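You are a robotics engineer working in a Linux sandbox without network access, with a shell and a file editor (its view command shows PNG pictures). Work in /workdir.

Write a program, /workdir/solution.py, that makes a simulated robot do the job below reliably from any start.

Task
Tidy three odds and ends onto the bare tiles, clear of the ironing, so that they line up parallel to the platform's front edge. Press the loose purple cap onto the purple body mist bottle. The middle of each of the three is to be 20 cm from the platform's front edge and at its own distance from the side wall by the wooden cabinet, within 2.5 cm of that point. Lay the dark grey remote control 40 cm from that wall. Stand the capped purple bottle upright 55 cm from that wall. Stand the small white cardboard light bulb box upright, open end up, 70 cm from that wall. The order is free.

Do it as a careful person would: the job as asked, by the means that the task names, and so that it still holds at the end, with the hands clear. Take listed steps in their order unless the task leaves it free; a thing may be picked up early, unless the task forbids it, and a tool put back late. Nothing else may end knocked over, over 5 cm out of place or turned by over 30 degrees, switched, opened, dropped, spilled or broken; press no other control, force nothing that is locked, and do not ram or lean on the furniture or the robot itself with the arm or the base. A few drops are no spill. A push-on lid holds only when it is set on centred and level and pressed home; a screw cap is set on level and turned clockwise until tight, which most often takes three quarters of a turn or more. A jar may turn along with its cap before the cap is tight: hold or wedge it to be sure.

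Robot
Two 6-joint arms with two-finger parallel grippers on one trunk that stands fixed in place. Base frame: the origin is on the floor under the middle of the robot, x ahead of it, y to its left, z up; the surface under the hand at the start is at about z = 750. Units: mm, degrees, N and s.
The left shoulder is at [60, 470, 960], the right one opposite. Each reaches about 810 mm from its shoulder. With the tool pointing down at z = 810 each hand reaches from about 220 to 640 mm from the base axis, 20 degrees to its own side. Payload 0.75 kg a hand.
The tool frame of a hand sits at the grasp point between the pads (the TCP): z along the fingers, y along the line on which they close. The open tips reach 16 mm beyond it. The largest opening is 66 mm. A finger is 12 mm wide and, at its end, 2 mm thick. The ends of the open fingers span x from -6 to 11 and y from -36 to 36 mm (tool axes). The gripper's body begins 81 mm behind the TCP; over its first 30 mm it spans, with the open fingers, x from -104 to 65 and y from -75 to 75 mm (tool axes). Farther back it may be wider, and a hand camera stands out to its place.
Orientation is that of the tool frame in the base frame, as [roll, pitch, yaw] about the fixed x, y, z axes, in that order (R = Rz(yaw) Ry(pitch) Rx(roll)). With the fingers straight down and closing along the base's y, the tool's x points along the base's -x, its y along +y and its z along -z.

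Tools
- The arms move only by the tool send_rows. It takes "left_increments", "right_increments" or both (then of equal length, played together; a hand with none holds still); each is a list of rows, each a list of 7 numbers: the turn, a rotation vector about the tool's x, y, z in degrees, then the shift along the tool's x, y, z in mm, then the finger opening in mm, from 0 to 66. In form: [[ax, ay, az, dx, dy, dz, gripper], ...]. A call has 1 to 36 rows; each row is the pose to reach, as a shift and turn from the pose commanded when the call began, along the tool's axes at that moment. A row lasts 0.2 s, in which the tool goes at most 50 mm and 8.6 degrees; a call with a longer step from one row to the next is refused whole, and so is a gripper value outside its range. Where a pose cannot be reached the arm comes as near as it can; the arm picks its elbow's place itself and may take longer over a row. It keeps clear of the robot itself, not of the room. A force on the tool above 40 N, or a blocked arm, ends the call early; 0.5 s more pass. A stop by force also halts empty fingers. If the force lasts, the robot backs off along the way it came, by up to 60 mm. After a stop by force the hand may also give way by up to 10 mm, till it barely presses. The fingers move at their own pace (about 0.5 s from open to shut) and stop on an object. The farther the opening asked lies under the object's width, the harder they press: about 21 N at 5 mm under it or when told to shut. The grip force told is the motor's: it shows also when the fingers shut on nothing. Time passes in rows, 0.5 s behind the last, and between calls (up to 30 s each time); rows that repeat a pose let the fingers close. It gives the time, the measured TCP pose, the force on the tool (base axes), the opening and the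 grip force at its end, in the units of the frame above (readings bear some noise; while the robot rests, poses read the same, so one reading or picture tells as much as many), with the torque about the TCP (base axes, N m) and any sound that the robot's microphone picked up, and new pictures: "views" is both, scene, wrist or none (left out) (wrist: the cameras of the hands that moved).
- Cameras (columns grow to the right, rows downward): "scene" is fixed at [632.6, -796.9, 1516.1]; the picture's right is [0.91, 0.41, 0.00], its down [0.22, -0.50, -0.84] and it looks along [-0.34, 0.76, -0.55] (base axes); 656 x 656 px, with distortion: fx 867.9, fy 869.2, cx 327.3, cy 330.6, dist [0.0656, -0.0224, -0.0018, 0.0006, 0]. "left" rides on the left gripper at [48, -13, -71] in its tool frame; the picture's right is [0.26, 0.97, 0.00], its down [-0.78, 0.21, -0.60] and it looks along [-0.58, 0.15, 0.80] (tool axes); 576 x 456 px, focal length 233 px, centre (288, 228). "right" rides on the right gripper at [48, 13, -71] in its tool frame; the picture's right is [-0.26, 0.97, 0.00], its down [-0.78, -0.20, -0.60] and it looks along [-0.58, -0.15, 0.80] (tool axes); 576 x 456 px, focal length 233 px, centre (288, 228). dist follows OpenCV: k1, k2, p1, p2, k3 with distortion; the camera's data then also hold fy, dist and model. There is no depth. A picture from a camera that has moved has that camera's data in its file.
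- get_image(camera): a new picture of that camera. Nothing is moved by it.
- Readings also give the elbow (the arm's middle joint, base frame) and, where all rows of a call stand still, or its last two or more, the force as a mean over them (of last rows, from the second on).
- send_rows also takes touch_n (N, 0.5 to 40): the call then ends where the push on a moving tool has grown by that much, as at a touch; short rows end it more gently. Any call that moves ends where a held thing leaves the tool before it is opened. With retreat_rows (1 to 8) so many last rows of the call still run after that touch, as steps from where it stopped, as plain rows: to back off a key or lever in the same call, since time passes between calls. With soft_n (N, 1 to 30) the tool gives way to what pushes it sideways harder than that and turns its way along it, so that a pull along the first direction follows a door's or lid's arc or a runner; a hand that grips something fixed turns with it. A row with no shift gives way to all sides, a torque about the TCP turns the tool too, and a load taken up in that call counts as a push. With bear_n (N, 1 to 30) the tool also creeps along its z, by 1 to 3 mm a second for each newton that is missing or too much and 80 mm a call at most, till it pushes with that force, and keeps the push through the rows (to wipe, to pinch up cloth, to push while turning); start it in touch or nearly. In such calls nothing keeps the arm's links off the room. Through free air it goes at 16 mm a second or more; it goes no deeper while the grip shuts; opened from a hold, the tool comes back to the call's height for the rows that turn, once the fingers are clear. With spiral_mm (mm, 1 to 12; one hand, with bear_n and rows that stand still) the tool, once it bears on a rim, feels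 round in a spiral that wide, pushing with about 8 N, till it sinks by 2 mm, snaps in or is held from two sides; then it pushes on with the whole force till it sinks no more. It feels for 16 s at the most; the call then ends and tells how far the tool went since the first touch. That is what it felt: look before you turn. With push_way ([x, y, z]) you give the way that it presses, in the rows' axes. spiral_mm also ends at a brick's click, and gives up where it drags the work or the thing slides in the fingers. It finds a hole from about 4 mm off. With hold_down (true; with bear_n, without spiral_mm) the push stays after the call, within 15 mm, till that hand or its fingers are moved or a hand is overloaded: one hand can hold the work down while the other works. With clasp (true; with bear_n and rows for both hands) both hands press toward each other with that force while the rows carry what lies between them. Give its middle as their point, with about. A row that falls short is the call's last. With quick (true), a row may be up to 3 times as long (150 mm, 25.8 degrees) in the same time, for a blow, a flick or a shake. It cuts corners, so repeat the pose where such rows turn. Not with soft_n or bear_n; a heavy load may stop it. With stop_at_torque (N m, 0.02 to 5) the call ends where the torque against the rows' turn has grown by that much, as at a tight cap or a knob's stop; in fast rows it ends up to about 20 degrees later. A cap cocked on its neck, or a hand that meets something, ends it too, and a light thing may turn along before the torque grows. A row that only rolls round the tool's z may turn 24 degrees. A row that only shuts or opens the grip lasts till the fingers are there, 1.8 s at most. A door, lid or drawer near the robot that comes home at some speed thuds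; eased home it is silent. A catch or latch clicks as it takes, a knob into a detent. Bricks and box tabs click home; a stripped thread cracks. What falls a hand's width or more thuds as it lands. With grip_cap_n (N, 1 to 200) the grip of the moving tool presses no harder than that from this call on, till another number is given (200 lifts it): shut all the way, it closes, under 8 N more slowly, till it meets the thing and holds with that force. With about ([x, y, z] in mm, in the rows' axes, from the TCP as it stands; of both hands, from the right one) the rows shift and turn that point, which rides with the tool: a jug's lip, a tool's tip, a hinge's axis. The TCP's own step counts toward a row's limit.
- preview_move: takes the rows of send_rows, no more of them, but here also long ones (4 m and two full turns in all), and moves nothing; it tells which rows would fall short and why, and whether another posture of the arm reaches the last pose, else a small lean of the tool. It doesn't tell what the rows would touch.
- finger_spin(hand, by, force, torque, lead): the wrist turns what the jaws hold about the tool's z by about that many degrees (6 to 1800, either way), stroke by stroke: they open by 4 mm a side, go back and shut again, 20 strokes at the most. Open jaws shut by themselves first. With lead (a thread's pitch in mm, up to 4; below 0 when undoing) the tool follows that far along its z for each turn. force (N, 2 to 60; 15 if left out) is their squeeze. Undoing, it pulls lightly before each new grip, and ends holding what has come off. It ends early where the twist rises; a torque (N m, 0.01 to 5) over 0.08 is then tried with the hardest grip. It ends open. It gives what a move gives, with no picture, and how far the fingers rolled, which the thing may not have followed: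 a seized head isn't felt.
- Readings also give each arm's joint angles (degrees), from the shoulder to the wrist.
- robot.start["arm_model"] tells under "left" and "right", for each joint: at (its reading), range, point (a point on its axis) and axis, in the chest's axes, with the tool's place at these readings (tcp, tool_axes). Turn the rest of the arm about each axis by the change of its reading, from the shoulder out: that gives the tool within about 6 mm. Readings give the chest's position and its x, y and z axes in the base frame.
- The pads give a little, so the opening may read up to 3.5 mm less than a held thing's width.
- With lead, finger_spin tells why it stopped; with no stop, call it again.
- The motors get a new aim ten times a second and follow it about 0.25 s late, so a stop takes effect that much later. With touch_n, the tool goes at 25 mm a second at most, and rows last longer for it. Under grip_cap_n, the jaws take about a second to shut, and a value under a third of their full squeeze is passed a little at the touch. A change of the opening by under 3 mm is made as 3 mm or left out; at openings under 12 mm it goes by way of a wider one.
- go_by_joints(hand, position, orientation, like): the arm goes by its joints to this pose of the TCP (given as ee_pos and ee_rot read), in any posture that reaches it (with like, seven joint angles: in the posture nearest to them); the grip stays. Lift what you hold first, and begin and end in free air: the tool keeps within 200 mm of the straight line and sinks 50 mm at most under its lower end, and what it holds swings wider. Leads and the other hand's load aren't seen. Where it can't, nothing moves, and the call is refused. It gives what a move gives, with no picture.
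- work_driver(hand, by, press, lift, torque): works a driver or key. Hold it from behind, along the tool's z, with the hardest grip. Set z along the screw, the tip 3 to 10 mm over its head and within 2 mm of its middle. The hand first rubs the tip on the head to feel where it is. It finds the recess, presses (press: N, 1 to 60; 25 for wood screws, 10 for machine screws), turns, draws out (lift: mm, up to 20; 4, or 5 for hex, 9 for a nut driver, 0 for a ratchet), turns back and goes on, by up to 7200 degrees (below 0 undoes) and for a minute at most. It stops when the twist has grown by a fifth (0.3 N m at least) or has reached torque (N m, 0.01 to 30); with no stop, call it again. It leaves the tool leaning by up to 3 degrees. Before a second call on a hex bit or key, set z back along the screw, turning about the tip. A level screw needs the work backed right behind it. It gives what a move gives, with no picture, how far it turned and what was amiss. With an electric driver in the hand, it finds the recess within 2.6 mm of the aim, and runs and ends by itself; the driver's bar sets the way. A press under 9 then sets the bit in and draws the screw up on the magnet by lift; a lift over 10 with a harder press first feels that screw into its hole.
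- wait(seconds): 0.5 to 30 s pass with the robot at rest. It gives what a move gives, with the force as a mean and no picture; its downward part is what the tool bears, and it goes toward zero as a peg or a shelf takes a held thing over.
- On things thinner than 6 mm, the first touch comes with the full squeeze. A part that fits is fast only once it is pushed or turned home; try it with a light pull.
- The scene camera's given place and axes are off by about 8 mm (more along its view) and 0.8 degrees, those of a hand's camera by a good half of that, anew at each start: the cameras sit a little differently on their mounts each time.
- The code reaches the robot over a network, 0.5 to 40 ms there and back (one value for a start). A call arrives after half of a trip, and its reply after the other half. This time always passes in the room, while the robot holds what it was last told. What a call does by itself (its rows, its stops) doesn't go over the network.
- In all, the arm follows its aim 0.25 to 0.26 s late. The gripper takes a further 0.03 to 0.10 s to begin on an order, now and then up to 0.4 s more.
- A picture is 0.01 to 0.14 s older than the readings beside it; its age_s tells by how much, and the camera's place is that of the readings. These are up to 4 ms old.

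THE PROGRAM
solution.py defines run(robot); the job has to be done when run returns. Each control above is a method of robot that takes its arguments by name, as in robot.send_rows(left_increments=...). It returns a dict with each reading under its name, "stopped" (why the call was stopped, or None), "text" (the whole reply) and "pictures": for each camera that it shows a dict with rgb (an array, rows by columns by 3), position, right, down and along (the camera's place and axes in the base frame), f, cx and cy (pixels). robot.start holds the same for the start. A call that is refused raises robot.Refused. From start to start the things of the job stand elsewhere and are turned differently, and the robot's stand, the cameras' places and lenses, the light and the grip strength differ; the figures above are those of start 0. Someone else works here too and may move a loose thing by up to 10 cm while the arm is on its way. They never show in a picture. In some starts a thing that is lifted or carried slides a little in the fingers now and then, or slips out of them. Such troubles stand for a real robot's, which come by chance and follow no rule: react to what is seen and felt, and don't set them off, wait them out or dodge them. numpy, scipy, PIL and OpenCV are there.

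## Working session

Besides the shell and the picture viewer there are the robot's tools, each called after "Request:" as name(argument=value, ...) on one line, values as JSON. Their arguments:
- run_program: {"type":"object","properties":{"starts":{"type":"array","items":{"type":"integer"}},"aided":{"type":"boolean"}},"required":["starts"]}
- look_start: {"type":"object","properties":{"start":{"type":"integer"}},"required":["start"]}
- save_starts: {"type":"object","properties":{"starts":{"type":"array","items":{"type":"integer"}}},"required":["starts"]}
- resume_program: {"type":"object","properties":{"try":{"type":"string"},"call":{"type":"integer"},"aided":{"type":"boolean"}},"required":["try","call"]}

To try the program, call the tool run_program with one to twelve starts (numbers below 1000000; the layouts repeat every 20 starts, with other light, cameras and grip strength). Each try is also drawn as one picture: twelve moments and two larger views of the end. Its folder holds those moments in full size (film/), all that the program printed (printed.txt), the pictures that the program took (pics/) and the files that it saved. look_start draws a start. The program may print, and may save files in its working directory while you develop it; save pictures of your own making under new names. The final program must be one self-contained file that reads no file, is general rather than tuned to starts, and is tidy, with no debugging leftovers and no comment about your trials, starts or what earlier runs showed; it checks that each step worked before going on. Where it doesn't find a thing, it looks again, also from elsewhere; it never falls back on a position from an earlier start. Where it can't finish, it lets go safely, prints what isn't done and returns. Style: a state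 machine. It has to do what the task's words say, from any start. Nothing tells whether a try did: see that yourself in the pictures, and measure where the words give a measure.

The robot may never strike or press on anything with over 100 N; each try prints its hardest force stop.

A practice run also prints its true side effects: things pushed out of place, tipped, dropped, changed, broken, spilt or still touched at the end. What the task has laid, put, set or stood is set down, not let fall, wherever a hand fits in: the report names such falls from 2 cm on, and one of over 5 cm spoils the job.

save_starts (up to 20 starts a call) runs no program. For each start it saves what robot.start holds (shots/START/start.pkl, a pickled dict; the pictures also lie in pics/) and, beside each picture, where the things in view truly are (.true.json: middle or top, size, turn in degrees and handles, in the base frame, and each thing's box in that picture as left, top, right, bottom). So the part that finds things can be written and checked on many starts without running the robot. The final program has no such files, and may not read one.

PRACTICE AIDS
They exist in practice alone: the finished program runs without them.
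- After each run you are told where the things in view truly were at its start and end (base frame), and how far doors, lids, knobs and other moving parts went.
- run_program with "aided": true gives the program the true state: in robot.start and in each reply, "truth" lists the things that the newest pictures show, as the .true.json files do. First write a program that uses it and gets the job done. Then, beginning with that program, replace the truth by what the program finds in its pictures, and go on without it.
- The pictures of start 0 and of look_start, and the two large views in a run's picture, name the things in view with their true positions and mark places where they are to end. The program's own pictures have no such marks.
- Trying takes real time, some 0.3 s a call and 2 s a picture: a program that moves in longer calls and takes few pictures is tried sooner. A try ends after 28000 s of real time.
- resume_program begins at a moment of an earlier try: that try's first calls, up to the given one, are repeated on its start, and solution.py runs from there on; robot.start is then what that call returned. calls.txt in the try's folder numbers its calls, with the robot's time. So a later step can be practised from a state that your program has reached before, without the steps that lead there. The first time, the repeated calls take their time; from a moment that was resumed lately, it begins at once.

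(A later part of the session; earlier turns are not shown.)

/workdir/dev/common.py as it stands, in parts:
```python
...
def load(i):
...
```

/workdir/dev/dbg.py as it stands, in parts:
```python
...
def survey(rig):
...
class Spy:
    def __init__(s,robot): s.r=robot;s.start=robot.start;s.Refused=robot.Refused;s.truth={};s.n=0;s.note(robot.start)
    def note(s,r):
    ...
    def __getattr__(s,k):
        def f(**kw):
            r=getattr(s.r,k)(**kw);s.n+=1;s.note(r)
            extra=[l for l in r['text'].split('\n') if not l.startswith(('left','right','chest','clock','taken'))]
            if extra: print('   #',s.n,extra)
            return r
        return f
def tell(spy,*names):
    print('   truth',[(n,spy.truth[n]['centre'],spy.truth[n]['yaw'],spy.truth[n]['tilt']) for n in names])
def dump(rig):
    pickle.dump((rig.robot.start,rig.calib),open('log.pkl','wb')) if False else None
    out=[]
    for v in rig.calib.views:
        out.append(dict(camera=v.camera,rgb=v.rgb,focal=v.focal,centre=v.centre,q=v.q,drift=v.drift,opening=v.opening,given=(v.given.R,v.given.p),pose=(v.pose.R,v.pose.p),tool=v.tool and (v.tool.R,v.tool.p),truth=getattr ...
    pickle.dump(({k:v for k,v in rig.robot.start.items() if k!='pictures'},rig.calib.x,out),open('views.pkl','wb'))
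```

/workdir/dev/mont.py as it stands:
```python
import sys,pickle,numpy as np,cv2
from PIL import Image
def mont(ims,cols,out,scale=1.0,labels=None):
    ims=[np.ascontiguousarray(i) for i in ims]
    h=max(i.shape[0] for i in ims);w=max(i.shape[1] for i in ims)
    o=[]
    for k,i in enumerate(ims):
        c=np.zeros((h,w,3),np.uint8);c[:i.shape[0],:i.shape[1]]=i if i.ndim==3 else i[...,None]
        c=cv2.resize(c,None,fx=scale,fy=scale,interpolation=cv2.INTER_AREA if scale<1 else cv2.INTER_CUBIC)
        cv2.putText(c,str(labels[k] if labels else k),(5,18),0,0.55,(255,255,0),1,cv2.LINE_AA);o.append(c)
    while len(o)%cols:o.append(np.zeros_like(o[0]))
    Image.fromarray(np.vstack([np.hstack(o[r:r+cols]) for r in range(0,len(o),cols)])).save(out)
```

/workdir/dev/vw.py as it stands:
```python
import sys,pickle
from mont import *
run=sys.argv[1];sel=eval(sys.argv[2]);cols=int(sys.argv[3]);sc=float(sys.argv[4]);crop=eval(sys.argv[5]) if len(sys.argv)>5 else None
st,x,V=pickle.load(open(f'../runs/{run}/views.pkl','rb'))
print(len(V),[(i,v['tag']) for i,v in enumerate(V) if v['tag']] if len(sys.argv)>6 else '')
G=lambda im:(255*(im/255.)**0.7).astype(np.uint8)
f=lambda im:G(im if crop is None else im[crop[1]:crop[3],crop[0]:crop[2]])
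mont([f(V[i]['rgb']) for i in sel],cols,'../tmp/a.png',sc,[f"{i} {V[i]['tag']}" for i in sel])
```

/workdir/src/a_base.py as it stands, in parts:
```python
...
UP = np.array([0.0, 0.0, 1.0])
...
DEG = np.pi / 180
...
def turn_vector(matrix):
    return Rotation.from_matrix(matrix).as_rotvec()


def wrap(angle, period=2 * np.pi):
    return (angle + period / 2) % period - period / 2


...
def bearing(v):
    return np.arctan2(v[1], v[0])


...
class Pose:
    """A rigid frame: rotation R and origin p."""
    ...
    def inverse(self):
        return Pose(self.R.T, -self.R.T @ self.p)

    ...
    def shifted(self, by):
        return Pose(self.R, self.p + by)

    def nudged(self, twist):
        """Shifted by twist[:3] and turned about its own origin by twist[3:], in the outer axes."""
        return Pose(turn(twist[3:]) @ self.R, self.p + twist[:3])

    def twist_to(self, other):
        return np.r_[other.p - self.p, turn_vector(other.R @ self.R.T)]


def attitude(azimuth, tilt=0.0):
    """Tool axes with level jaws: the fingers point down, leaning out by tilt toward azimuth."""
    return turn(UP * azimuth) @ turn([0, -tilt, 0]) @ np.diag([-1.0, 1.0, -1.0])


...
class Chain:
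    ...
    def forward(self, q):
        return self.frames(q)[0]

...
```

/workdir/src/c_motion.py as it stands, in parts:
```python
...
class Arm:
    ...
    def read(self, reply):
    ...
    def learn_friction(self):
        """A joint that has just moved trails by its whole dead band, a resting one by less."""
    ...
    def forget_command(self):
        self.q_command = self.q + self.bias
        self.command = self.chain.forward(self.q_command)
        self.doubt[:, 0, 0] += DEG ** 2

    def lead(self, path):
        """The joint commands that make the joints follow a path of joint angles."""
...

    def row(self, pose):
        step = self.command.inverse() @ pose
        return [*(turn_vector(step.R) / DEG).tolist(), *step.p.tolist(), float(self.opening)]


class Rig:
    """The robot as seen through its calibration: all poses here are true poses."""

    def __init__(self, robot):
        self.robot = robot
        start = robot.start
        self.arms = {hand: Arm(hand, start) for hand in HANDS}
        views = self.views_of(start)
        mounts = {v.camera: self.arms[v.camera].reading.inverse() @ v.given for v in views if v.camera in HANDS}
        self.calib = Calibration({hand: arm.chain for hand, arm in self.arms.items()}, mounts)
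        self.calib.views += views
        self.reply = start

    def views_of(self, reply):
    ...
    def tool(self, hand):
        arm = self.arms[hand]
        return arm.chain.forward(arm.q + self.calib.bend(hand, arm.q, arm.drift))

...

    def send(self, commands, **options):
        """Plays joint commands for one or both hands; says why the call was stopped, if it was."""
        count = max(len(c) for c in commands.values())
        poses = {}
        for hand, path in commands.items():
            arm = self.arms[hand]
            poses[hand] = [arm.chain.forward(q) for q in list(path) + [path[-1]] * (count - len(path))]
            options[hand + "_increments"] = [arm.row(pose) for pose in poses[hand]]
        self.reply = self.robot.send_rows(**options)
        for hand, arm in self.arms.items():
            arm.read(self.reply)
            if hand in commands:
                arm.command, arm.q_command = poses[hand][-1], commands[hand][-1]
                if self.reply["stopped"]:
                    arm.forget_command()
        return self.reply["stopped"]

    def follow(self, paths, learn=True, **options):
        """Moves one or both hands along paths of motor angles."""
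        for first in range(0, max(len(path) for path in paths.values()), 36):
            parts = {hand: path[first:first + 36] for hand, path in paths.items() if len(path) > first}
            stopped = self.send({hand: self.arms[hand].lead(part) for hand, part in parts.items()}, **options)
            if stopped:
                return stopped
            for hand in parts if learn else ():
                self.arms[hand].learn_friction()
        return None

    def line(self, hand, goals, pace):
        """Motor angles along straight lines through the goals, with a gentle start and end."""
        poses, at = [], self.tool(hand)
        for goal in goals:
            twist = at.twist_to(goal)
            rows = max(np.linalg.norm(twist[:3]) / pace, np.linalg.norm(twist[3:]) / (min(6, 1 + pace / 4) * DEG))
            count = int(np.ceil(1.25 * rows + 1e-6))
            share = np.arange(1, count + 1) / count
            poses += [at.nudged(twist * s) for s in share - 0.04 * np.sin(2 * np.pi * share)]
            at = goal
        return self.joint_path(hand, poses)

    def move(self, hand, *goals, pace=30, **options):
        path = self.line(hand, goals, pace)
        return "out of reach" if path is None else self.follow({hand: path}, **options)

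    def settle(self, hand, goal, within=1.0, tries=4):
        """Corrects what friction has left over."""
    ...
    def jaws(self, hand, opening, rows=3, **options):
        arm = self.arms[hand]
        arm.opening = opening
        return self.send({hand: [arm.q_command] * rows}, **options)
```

View /workdir/tmp/a.png

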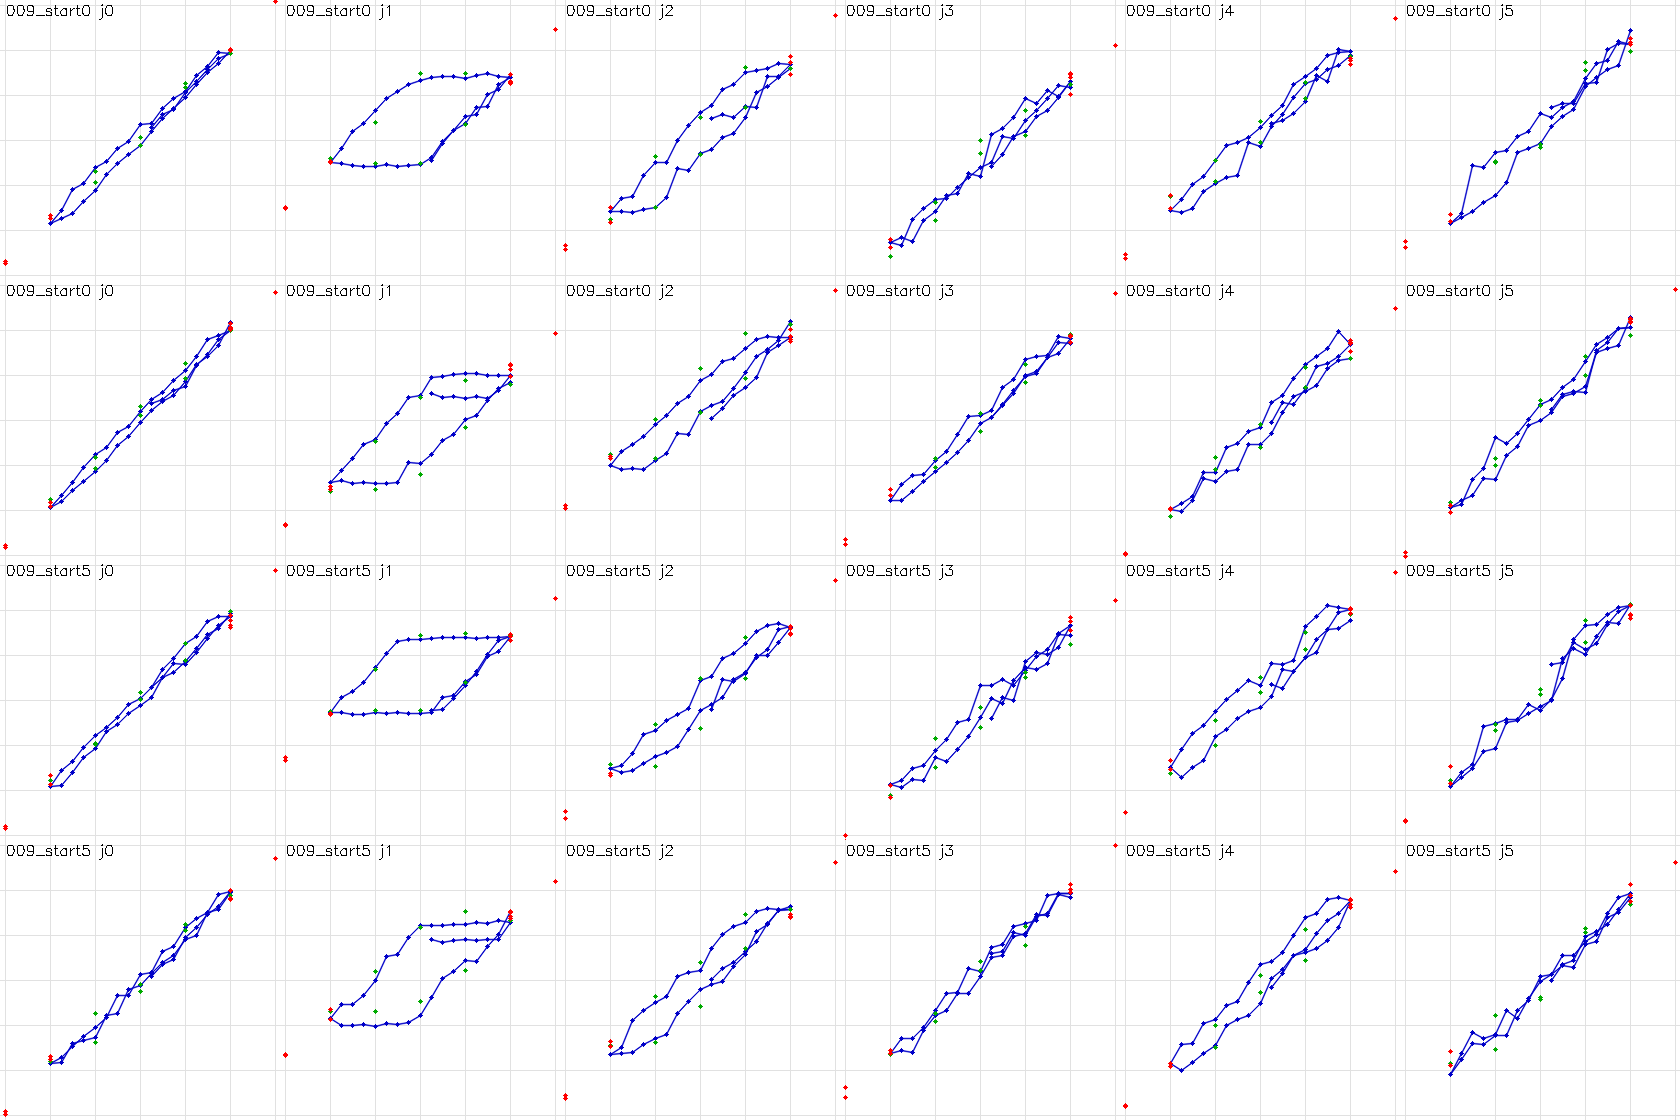

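```bash
cd /workdir/dev; python vw.py 010_start0 "[13,14,17,19,20,21,22,23,24,25,27,33]" 4 0.7 "(0,0,576,456)" list | tail -25
```

```text
35 [(13, 'pre bottle'), (14, 'at bottle'), (15, 'grip'), (16, 'lift'), (17, 'carried'), (18, 'set'), (19, 'left'), (20, 'pre cap'), (21, 'at cap'), (22, 'grip'), (23, 'lift'), (24, 'over bottle'), (25, 'press1'), (26, 'press3'), (27, 'press5'), (28, 'press7'), (29, 'press9'), (30, 'press11'), (31, 'press13'), (32, 'press15'), (33, 'press17'), (34, 'press19')]
```

View /workdir/tmp/a.png

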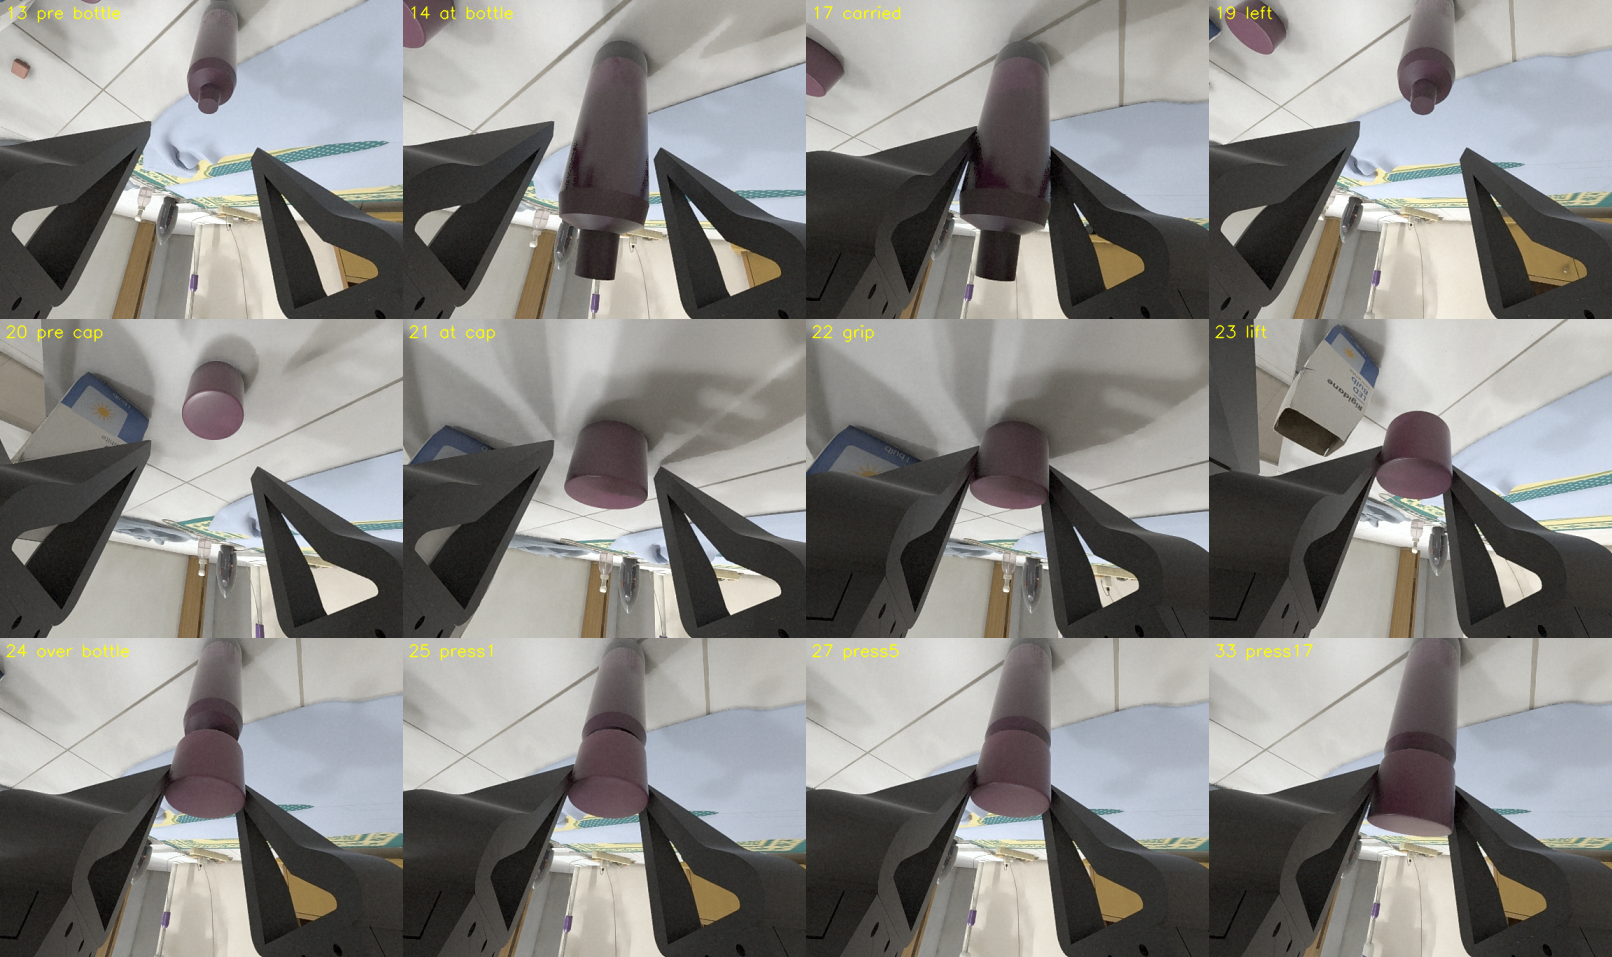

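```bash
cd /workdir; python - <<'E'
s=open('src/c_motion.py').read()
old=s[s.index("    def row(self, pose):"):s.index("class Rig:")]
new='''    def steps(self, commands):
        """The poses of joint commands, with more put in where a step would be too long for one row."""
        poses = [self.command]
        for q in commands:
            last = poses[-1]
            twist = last.twist_to(self.chain.forward(q))
            count = 1 + int(max(np.linalg.norm(twist[:3]) / 48, np.linalg.norm(twist[3:]) / (8 * DEG)))
            poses += [last.nudged(twist * k / count) for k in range(1, count + 1)]
        return poses[1:]

    def row(self, pose):
        step = self.command.inverse() @ pose
        return [*(turn_vector(step.R) / DEG).tolist(), *step.p.tolist(), float(self.opening)]


'''
s=s.replace(old,new)
old=s[s.index("    def send(self"):s.index("    def line(self")]
new='''    def send(self, commands, **options):
        """Plays joint commands for one or both hands; says why they were stopped, if they were."""
        poses = {hand: self.arms[hand].steps(path) for hand, path in commands.items()}
        count = max(len(path) for path in poses.values())
        for first in range(0, count, 36):
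            parts = {hand: (path + path[-1:] * count)[first:min(first + 36, count)] for hand, path in poses.items()}
            rows = {hand + "_increments": [self.arms[hand].row(pose) for pose in part] for hand, part in parts.items()}
            reply = self.robot.send_rows(**rows, **options)
            self.heard += [line for line in reply["text"].splitlines() if line.startswith("heard")]
            for hand, arm in self.arms.items():
                arm.read(reply)
                if hand in commands:
                    arm.command, arm.q_command = parts[hand][-1], commands[hand][-1]
                    if reply["stopped"]:
                        arm.forget_command()
            if reply["stopped"]:
                return reply["stopped"]
        return None

    def follow(self, paths, learn=True, **options):
        """Moves one or both hands along paths of motor angles."""
        stopped = self.send({hand: self.arms[hand].lead(path) for hand, path in paths.items()}, **options)
        for hand in paths if learn and not stopped else ():
            self.arms[hand].learn_friction()
        return stopped

'''
s=s.replace(old,new).replace("        self.reply = start\n","        self.heard = []\n")
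open('src/c_motion.py','w').write(s)
s=open('dev/dbg.py').read()
s=s.replace("s.truth={};s.n=0;","s.truth={};s.n=0;s.log=[];s.rig=None;")
s=s.replace("            return r\n","            s.log.append((k,kw,{a:b for a,b in r.items() if a!='pictures'}))\n            return r\n")
s=s.replace("    pickle.dump((rig.robot.start,rig.calib),open('log.pkl','wb')) if False else None\n","    pickle.dump(rig.robot.log,open('log.pkl','wb'))\n")
open('dev/dbg.py','w').write(s)
E
cat > dev/e6.py <<'E'
def run(robot):
    spy=Spy(robot);rig=Rig(spy)
    try: body(spy,rig)
    finally: dump(rig)
def body(spy,rig):
    survey(rig)
    for v in rig.calib.views: v.truth=dict(spy.truth)
    top=np.array(spy.truth['platform']['top']);off=top-[770,-70,750]
    shift=np.r_[wrap(rig.calib.x[:2]-off[:2]-[402,200],400),rig.calib.floor-750];print('shift',shift)
    C=lambda n:np.array(spy.truth[n]['centre'])+shift
    def go(h,g,pace=30,settle=False,tag=''):
        st=rig.move(h,g,pace=pace);e=rig.tool(h).twist_to(g);n=spy.n
        if settle: rig.settle(h,g,0.7)
        e2=rig.tool(h).twist_to(g)
        print(tag,h,'miss',e[:3],e[3:]/DEG,(spy.n-n,e2[:3]) if settle else '','F',rig.arms[h].force,st or '')
    def look(h,tag=''):
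        v=rig.look(h)[0];v.truth=dict(spy.truth);v.tag=tag
    rig.move('left',Pose(attitude(-20*DEG),[300,380,1050]))
    h='right';arm=rig.arms[h]
    b=C('box');rad=bearing(b-arm.chain.shoulder);az=rad+wrap(spy.truth['box']['yaw']*DEG-rad,np.pi/2);R=attitude(az,30*DEG)
    g=Pose(R,[b[0],b[1],828]);print('az',az/DEG,rad/DEG)
    go(h,g.shifted(-R[:,2]*60+UP*110),settle=True,tag='over');look(h,'far box')
    go(h,g.shifted(-R[:,2]*30+UP*45),settle=True,tag='over');look(h,'pre box')
    b=C('box');g=Pose(R,[b[0],b[1],828])
    go(h,g.shifted(UP*25),10,True,'down1');look(h,'mid box');tell(spy,'box')
    go(h,g,8,True,'down');look(h,'at box');tell(spy,'box')
    rig.jaws(h,30,6);print('grip',arm.width,arm.grip);look(h,'grip');tell(spy,'box')
    go(h,g.shifted(UP*15),8,True,'lift');look(h,'lift');tell(spy,'box');print('grip',arm.width,arm.grip)
    goal=np.array([400,-150,750])+off+shift
    g=Pose(attitude(bearing(goal-arm.chain.shoulder),30*DEG),goal+UP*78)
    go(h,g.shifted(UP*15),15,True,'carry');look(h,'carried');tell(spy,'box');print('grip',arm.width,arm.grip)
    go(h,g.shifted(-UP*1),5,False,'set');look(h,'set');tell(spy,'box')
    rig.jaws(h,66);go(h,g.shifted(UP*90),10,False,'up');look(h,'left');tell(spy,'box')
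    go(h,Pose(attitude(20*DEG),[300,-380,1050]))
    h='left';arm=rig.arms[h]
    b=C('control');az=wrap(spy.truth['control']['yaw']*DEG+np.pi/2,np.pi);R=attitude(az,0*DEG)
    g=Pose(R,[b[0],b[1],769]);print('az',az/DEG)
    go(h,g.shifted(UP*150),settle=True,tag='over');look(h,'far remote')
    go(h,g.shifted(UP*50),settle=True,tag='over');look(h,'pre remote')
    b=C('control');g=Pose(R,[b[0],b[1],769])
    go(h,g,8,True,'down');look(h,'at remote');tell(spy,'control')
    rig.jaws(h,30,6);print('grip',arm.width,arm.grip);look(h,'grip');tell(spy,'control')
    go(h,g.shifted(UP*20),8,True,'lift');look(h,'lift');tell(spy,'control');print('grip',arm.width,arm.grip)
    goal=np.array([410,280,750])+off+shift
    g=Pose(attitude(-90*DEG,0),goal+UP*19)
    go(h,g.shifted(UP*20),15,True,'carry');look(h,'carried');tell(spy,'control');print('grip',arm.width,arm.grip)
    go(h,g.shifted(-UP*1),5,False,'set');look(h,'set');tell(spy,'control')
    rig.jaws(h,66);go(h,g.shifted(UP*150),15,False,'up');look(h,'left');tell(spy,'control')
E
cat src/a_base.py src/b_calib.py src/c_motion.py dev/dbg.py dev/e6.py > solution.py
cd dev; python - <<'E'
from common import *
import json,glob
for i in range(20):
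    T={}
    for f in glob.glob(f'../shots/{i}/pics/*.true.json'):
        d=json.load(open(f))
        for t in (d if isinstance(d,list) else d.get('things',d)):
            T[t['name']]=t
    if i==0:
        for k,t in T.items(): print(k,{a:b for a,b in t.items() if a not in('name','box')})
    o=[t for k,t in T.items() if 'platform' in k][0]['top']
    g=lambda s:[(t['centre'][:2],t['yaw']) for k,t in T.items() if k.endswith(s)]
    print(i,o[:2],'bottle',g('bottle'),'box',g('box'),'rem',g('control'))
E
```

```text
body mist bottle {'centre': [432.0, 27.0, 818.0], 'size': [43.0, 43.0, 136.0], 'yaw': 69.0, 'tilt': 0, 'foot_top_z': [750.0, 886.0]}
remote control {'centre': [374.0, 424.0, 759.0], 'size': [44.0, 150.0, 17.0], 'yaw': -70.0, 'tilt': 0, 'foot_top_z': [750.0, 767.0]}
tiled platform {'top': [770.0, -70.0, 750.0], 'size': [1440.0, 1100.0], 'yaw': -90.0}
light bulb box {'centre': [262.0, -140.0, 809.0], 'size': [62.0, 62.0, 118.0], 'yaw': 170.0, 'tilt': 0, 'foot_top_z': [750.0, 868.0]}
body mist cap {'centre': [320.0, -50.0, 766.0], 'size': [43.0, 43.0, 32.0], 'yaw': -90.0, 'tilt': 0, 'foot_top_z': [750.0, 782.0]}
pink eraser {'centre': [300.0, -280.0, 755.0], 'size': [36.0, 18.0, 10.0], 'yaw': -90.0, 'tilt': 0, 'foot_top_z': [750.0, 760.0]}
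0 [770.0, -70.0] bottle [([432.0, 27.0], 69.0)] box [([262.0, -140.0], 170.0)] rem [([374.0, 424.0], -70.0)]
1 [770.0, -70.0] bottle [([480.0, 33.0], -4.0)] box [([285.0, -168.0], -167.0)] rem [([310.0, 486.0], -70.0)]
2 [820.0, -120.0] bottle [([495.0, -59.0], 131.0)] box [([365.0, -240.0], 1.0)] rem [([397.0, 292.0], -70.0)]
3 [770.0, -70.0] bottle [([480.0, 34.0], -122.0)] box [([366.0, -140.0], 144.0)] rem [([320.0, 485.0], -70.0)]
4 [820.0, -120.0] bottle [([510.0, -113.0], -108.0)] box [([347.0, -225.0], 59.0)] rem [([342.0, 243.0], -70.0)]
5 [770.0, -20.0] bottle [([319.0, 88.0], -137.0)] box [([408.0, -188.0], -19.0)] rem [([274.0, 343.0], -70.0)]
6 [770.0, -20.0] bottle [([478.0, 130.0], -123.0)] box [([405.0, -4.0], -131.0)] rem [([313.0, 401.0], -70.0)]
7 [820.0, -20.0] bottle [([491.0, 31.0], -36.0)] box [([461.0, -58.0], -66.0)] rem [([455.0, 456.0], -70.0)]
8 [820.0, -120.0] bottle [([411.0, 79.0], -43.0)] box [([324.0, -229.0], 145.0)] rem [([409.0, 323.0], -70.0)]
9 [770.0, -20.0] bottle [([374.0, 128.0], -152.0)] box [([302.0, -156.0], 125.0)] rem [([279.0, 363.0], -70.0)]
10 [770.0, -120.0] bottle [([386.0, -84.0], -141.0)] box [([368.0, -199.0], 72.0)] rem [([342.0, 359.0], -70.0)]
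11 [770.0, -120.0] bottle [([395.0, 2.0], 40.0)] box [([273.0, -229.0], 67.0)] rem [([357.0, 390.0], -70.0)]
12 [770.0, -120.0] bottle [([343.0, 26.0], 67.0)] box [([347.0, -234.0], 111.0)] rem [([375.0, 408.0], -70.0)]
13 [770.0, -20.0] bottle [([447.0, 69.0], 103.0)] box [([410.0, -175.0], -114.0)] rem [([336.0, 540.0], -70.0)]
14 [820.0, -70.0] bottle [([485.0, -24.0], -27.0)] box [([478.0, -131.0], -7.0)] rem [([443.0, 337.0], -70.0)]
15 [770.0, -20.0] bottle [([438.0, 176.0], 77.0)] box [([401.0, -114.0], -23.0)] rem [([327.0, 520.0], -70.0)]
16 [770.0, -70.0] bottle [([370.0, 59.0], -121.0)] box [([419.0, -275.0], 86.0)] rem [([280.0, 432.0], -70.0)]
17 [770.0, -20.0] bottle [([478.0, 203.0], -161.0)] box [([430.0, -210.0], 60.0)] rem [([377.0, 442.0], -70.0)]
18 [820.0, -70.0] bottle [([432.0, 14.0], -34.0)] box [([359.0, -179.0], 131.0)] rem [([391.0, 380.0], -70.0)]
19 [770.0, -20.0] bottle [([433.0, 8.0], 17.0)] box [([306.0, -139.0], 14.0)] rem [([328.0, 422.0], -70.0)]
```

Request:
run_program(starts=[0,3], aided=true)

```text
start 0: the program ran to its end; ended at 98 s after 83 calls; force stops 1, the hardest at 40 N; side effects: none; picture: runs/011_start0/film.png
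truly, at the start (base frame, mm): body mist bottle middle [432.0, 27.0, 818.0], turned 69.0 degrees; remote control middle [374.0, 424.0, 759.0], turned -70.0 degrees; tiled platform top [770.0, -70.0, 750.0], turned -90.0 degrees; light bulb box middle [262.0, -140.0, 809.0], turned 170.0 degrees; body mist cap middle [320.0, -50.0, 766.0], turned -90.0 degrees; pink eraser middle [300.0, -280.0, 755.0], turned -90.0 degrees
truly, at the end (base frame, mm): body mist bottle middle [432.0, 27.0, 818.0], turned 69.0 degrees; remote control middle [407.0, 279.0, 759.0], turned 180.0 degrees; tiled platform top [770.0, -70.0, 750.0], turned -90.0 degrees; light bulb box middle [401.0, -147.0, 809.0], turned 133.0 degrees; pink eraser middle [300.0, -280.0, 755.0], turned -90.0 degrees; body mist cap middle [320.0, -50.0, 766.0], turned -90.0 degrees
 the hardest at 40 N']
set right miss [-0.2 -0.  -0.6] [-0.1 -0.1  0. ]  F [1.7 1.1 6.1] 
   truth [('box', [401.0, -147.0, 809.0], 133.0, 1)]
   # 52 ['stops so far: 1, the hardest at 40 N']
   # 53 ['stops so far: 1, the hardest at 40 N']
up right miss [-0.5  0.7 -0.2] [-0.3  0.3 -0.2]  F [ 1.1  0.1 -9.8] 
   truth [('box', [401.0, -147.0, 809.0], 133.0, 0)]
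   # 55 ['stops so far: 1, the hardest at 40 N']
 right miss [-0.3  3.6  2. ] [-0.6  0.1  1.2]  F [ 1.9  2.1 -8.4] 
az 20.000000000000004
   # 56 ['stops so far: 1, the hardest at 40 N']
   # 57 ['stops so far: 1, the hardest at 40 N']
   # 58 ['stops so far: 1, the hardest at 40 N']
   # 59 ['stops so far: 1, the hardest at 40 N']
   # 60 ['stops so far: 1, the hardest at 40 N']
over left miss [1.5 0.2 4.3] [-0.1 -1.1  0.3] (4, array([-0.4,  0.3,  0.9])) F [ 8.3 -1.3 -4.4] 
   # 62 ['stops so far: 1, the hardest at 40 N']
   # 63 ['stops so far: 1, the hardest at 40 N']
   # 64 ['stops so far: 1, the hardest at 40 N']
over left miss [-2.2  0.2 -1.8] [-0.1  0.4 -0.1] (2, array([0.5, 0.1, 0.5])) F [14.7 -0.8 -6. ] 
   # 66 ['stops so far: 1, the hardest at 40 N']
down left miss [-0.2  0.  -0.4] [ 0.2 -0.1 -0.2] (0, array([-0.2,  0. , -0.4])) F [ 3.9 -0.1  6.1] 
   truth [('control', [374.0, 424.0, 759.0], -70.0, 0)]
   # 68 ['stops so far: 1, the hardest at 40 N']
grip 43.4 21.3
   truth [('control', [374.0, 424.0, 758.0], -70.0, 0)]
   # 70 ['stops so far: 1, the hardest at 40 N']
   # 71 ['stops so far: 1, the hardest at 40 N']
lift left miss [ 1.3 -0.   1.7] [-0.2 -0.2  0.3] (1, array([ 0.4, -0.3, -0.1])) F [ -3.7  -0.5 -11.9] 
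   truth [('control', [374.0, 425.0, 779.0], -70.0, 0)]
grip 43.4 20.9
   # 73 ['stops so far: 1, the hardest at 40 N']
   # 74 ['stops so far: 1, the hardest at 40 N']
   # 75 ['stops so far: 1, the hardest at 40 N']
   # 76 ['stops so far: 1, the hardest at 40 N']
   # 77 ['stops so far: 1, the hardest at 40 N']
carry left miss [ 0.9 -1.7  2.1] [-0.2 -0.3 -0.6] (4, array([0.7, 0. , 0.6])) F [-12.9   6.2   3. ] 
   truth [('control', [407.0, 279.0, 778.0], 179.0, 0)]
grip 43.4 21.2
   # 79 ['stops so far: 1, the hardest at 40 N']
set left miss [ 1.  -0.8 -0.6] [-0.1 -0.1 -0.2]  F [-0.1  1.2  7.8] 
   truth [('control', [407.0, 279.0, 759.0], 180.0, 0)]
   # 81 ['stops so far: 1, the hardest at 40 N']
   # 82 ['stops so far: 1, the hardest at 40 N']
up left miss [-0.4  0.6  0.1] [ 0.2  0.4 -0.2]  F [ -1.3   2.3 -10.3] 
   truth [('control', [407.0, 279.0, 759.0], 180.0, 0)]

start 3: the program ran to its end; ended at 96 s after 88 calls; force stops 0; side effects: none; picture: runs/011_start3/film.png
truly, at the start (base frame, mm): body mist bottle middle [480.0, 34.0, 819.0], turned -122.0 degrees; remote control middle [320.0, 485.0, 759.0], turned -70.0 degrees; tiled platform top [770.0, -70.0, 750.0], turned -90.0 degrees; light bulb box middle [366.0, -140.0, 809.0], turned 144.0 degrees; body mist cap middle [320.0, -50.0, 766.0], turned -90.0 degrees; pink eraser middle [300.0, -280.0, 755.0], turned -90.0 degrees
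truly, at the end (base frame, mm): body mist bottle middle [480.0, 34.0, 819.0], turned -122.0 degrees; remote control middle [317.0, 490.0, 759.0], turned -68.0 degrees; tiled platform top [770.0, -70.0, 750.0], turned -90.0 degrees; light bulb box middle [399.0, -147.0, 809.0], turned 133.0 degrees; pink eraser middle [300.0, -280.0, 755.0], turned -90.0 degrees; body mist cap middle [320.0, -50.0, 766.0], turned -90.0 degrees
  0.1 -0.7  1.   1.6] mount [-2.5 -2.5  5.9] [0.1 0.2 0.3] play -0.02 lines 15
shift [ 1.6 -0.1  0.3]
az 54.0 46.97799402273395
over right miss [ 2.9  0.2 -0.5] [ 0.3 -0.2 -0.7] (4, array([-0.5, -0.9, -0.2])) F [-8.6 -6.6 -2. ] 
over right miss [-0.5 -0.9 -0.3] [ 0.1  0.2 -0.2] (4, array([ 0. , -0.9, -0.7])) F [10.3 10.2 -3.2] 
down1 right miss [0.5 0.6 0.6] [ 0.3 -0.3  0.1] (4, array([-0.8, -1.1,  0.6])) F [ 2.7  4.8 -7.5] 
   truth [('box', [366.0, -140.0, 809.0], 144.0, 0)]
down right miss [-0.1 -0.   0.9] [ 0.1 -0.   0.1] (3, array([-0.4,  0.1, -0.3])) F [-8.6 -6.8  3.5] 
   truth [('box', [366.0, -140.0, 809.0], 144.0, 0)]
grip 59.2 32.6
   truth [('box', [366.0, -140.0, 809.0], 144.0, 0)]
lift right miss [-0.4  0.9  0.5] [-0.2  0.2 -0.2] (3, array([-0.2,  0.2, -0.2])) F [-6.9 -7.5  4. ] 
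   truth [('box', [366.0, -140.0, 824.0], 144.0, 0)]
grip 59.2 32.6
carry right miss [2.2 0.6 1.9] [ 0.1 -0.4  0.2] (4, array([ 0.3, -1. ,  0.5])) F [-0.9  0.6  5.2] 
   truth [('box', [399.0, -147.0, 824.0], 133.0, 0)]
grip 59.2 33.4
set right miss [ 0.1 -0.9 -0.4] [-0.3 -0.2 -0. ]  F [1.3 3.4 6.8] 
   truth [('box', [399.0, -147.0, 809.0], 133.0, 0)]
up right miss [-1.4  1.7 -1. ] [ 0.3  0.1 -0. ]  F [  0.6  -0.1 -10. ] 
   truth [('box', [399.0, -147.0, 809.0], 133.0, 0)]
 right miss [-1.2  3.6  0.3] [0.1 0.5 0.9]  F [ 1.5  1.6 -8. ] 
az 20.000000000000004
over left miss [1.7 3.2 0.7] [ 0.3 -0.5 -0.1] (1, array([-0.1, -0.1, -0.6])) F [ 1.1 -1.6 -6.5] 
over left miss [-0.7 -0.6 -0.2] [ 0.1  0.1 -0. ] (4, array([-1.1,  0.6, -0.1])) F [-0.8 -0.9 -9.5] 
down left miss [ 0.1  0.9 -0.9] [-0.1 -0.2 -0.3] (3, array([-0.2, -0. ,  0.3])) F [ 7.6  1.5 -6.5] 
   truth [('control', [320.0, 485.0, 759.0], -70.0, 0)]
grip 43.2 32.5
   truth [('control', [318.0, 490.0, 759.0], -71.0, 0)]
   # 76 ['stopped in row 1 (left hand): the held thing left the tool; the commanded pose is now the measured one']
lift left miss [ 0.3 -0.4  0.9] [-0.2  0.2 -0.2] (1, array([ 0.1, -0.4,  0.4])) F [-3.8  0.6 -0.6] 
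   truth [('control', [317.0, 490.0, 759.0], -68.0, 0)]
grip 30.1 0.0
carry left miss [-1.5 -3.5  1.5] [-0.5 -0.  -0.6] (4, array([-0.3,  0.6, -0.5])) F [10.7 -7.1 -5.5] 
   truth [('control', [317.0, 490.0, 759.0], -68.0, 0)]
grip 30.1 0.1
set left miss [ 0.6 -1.2  0.8] [-0.2 -0.1 -0.3]  F [-5.3  3.3  4.4] 
   truth [('control', [317.0, 490.0, 759.0], -68.0, 0)]
up left miss [-0.6 -1.1 -0.3] [-0.1  0.3  0.1]  F [ 0.4  0.3 -8.5] 
   truth [('control', [317.0, 490.0, 759.0], -68.0, 0)]
```

```bash
cd /workdir; sed -i "s/'clock','taken'))/'clock','taken','stops so far'))/" dev/dbg.py; grep -v "stops so far: 1, the hardest at 40 N'\]$" runs/011_start0/printed.txt | head -24 | cut -c1-250; grep -n stopped runs/011_start0/printed.txt| cut -c1-300; cd dev; python vw.py 011_start0 "[13,14,15,16,17,19,21,22,23,24,25,29]" 4 0.7 "(0,0,576,456)" list | tail -25; cp ../tmp/a.png ../tmp/b.png;  python vw.py 011_start3 "[13,14,15,16,17,19,21,22,23,24,25,26]" 4 0.7 "(0,0,576,456)"
```

```text
calib True [  2.7 200.2] 0.0 750.2
   left off [-0.3 -0.1  0.1  0.5 -0.8 -3.1] mount [ 4.8 -3.9 -0.1] [ 0.1 -0.3 -0.3] play 0.01 lines 16
   right off [-0.3  0.   0.   0.8 -0.8  1.5] mount [ 2.4  1.8 -5.6] [ 0.5 -0.   0. ] play -0.0 lines 16
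shift [0.7 0.2 0.2]
az 80.00000000000003 58.43562162187503
over right miss [ 1.5  1.  -1.7] [ 0.4  0.5 -0.6] (4, array([0.6, 0. , 0.7])) F [-0.2  0.7  6.6] 
over right miss [0.6 0.  0.1] [-0.  -0.2 -0.1] (0, array([0.6, 0. , 0.1])) F [2.2 0.8 7.4] 
down1 right miss [-4.5 -3.5 -6.5] [-0.8  1.1 -0.1] (4, array([-2. , -0.5, -3.8])) F [ 1.9 -6.8 25.9] 
   truth [('box', [264.0, -137.0, 809.0], 170.0, 2)]
   # 31 ['stops so far: 1, the hardest at 40 N', 'stopped in row 5 (right hand): the force on the tool passed its limit at 40 N (the readings are from after the stop); the commanded pose is now the measured one']
down right miss [ -7.2  -4.2 -27.8] [-1.9  2.5 -0.2] (3, array([-0.2, -0.5, -0.1])) F [ 7.8  9.7 -7. ] stopped in row 5 (right hand): the force on the tool passed its limit at 40 N (the readings are from after the stop); the commanded pose is now the
   truth [('box', [261.0, -136.0, 809.0], 169.0, 0)]
grip 59.9 21.0
   truth [('box', [261.0, -137.0, 809.0], 169.0, 0)]
lift right miss [ 0.7 -0.1  1.7] [ 0.2 -0.2  0.1] (4, array([ 0.4, -1.2, -0.2])) F [ 3.1  4.1 -7.3] 
   truth [('box', [260.0, -135.0, 825.0], 169.0, 1)]
grip 59.9 21.3
carry right miss [1.7 0.6 1.8] [-0.2 -0.6  0.3] (4, array([-0.4,  0.6,  0.7])) F [-7.  -6.3  3.3] 
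   truth [('box', [401.0, -148.0, 824.0], 133.0, 1)]
grip 59.9 21.3
set right miss [-0.2 -0.  -0.6] [-0.1 -0.1  0. ]  F [1.7 1.1 6.1] 
   truth [('box', [401.0, -147.0, 809.0], 133.0, 1)]
up right miss [-0.5  0.7 -0.2] [-0.3  0.3 -0.2]  F [ 1.1  0.1 -9.8] 
   truth [('box', [401.0, -147.0, 809.0], 133.0, 0)]
10:   # 31 ['stops so far: 1, the hardest at 40 N', 'stopped in row 5 (right hand): the force on the tool passed its limit at 40 N (the readings are from after the stop); the commanded pose is now the measured one']
14:down right miss [ -7.2  -4.2 -27.8] [-1.9  2.5 -0.2] (3, array([-0.2, -0.5, -0.1])) F [ 7.8  9.7 -7. ] stopped in row 5 (right hand): the force on the tool passed its limit at 40 N (the readings are from after the stop); the commanded pose is now the measured one
30 [(13, 'far box'), (14, 'pre box'), (15, 'mid box'), (16, 'at box'), (17, 'grip'), (18, 'lift'), (19, 'carried'), (20, 'set'), (21, 'left'), (22, 'far remote'), (23, 'pre remote'), (24, 'at remote'), (25, 'grip'), (26, 'lift'), (27, 'carried'), (28, 'set'), (29, 'left')]
30 
```

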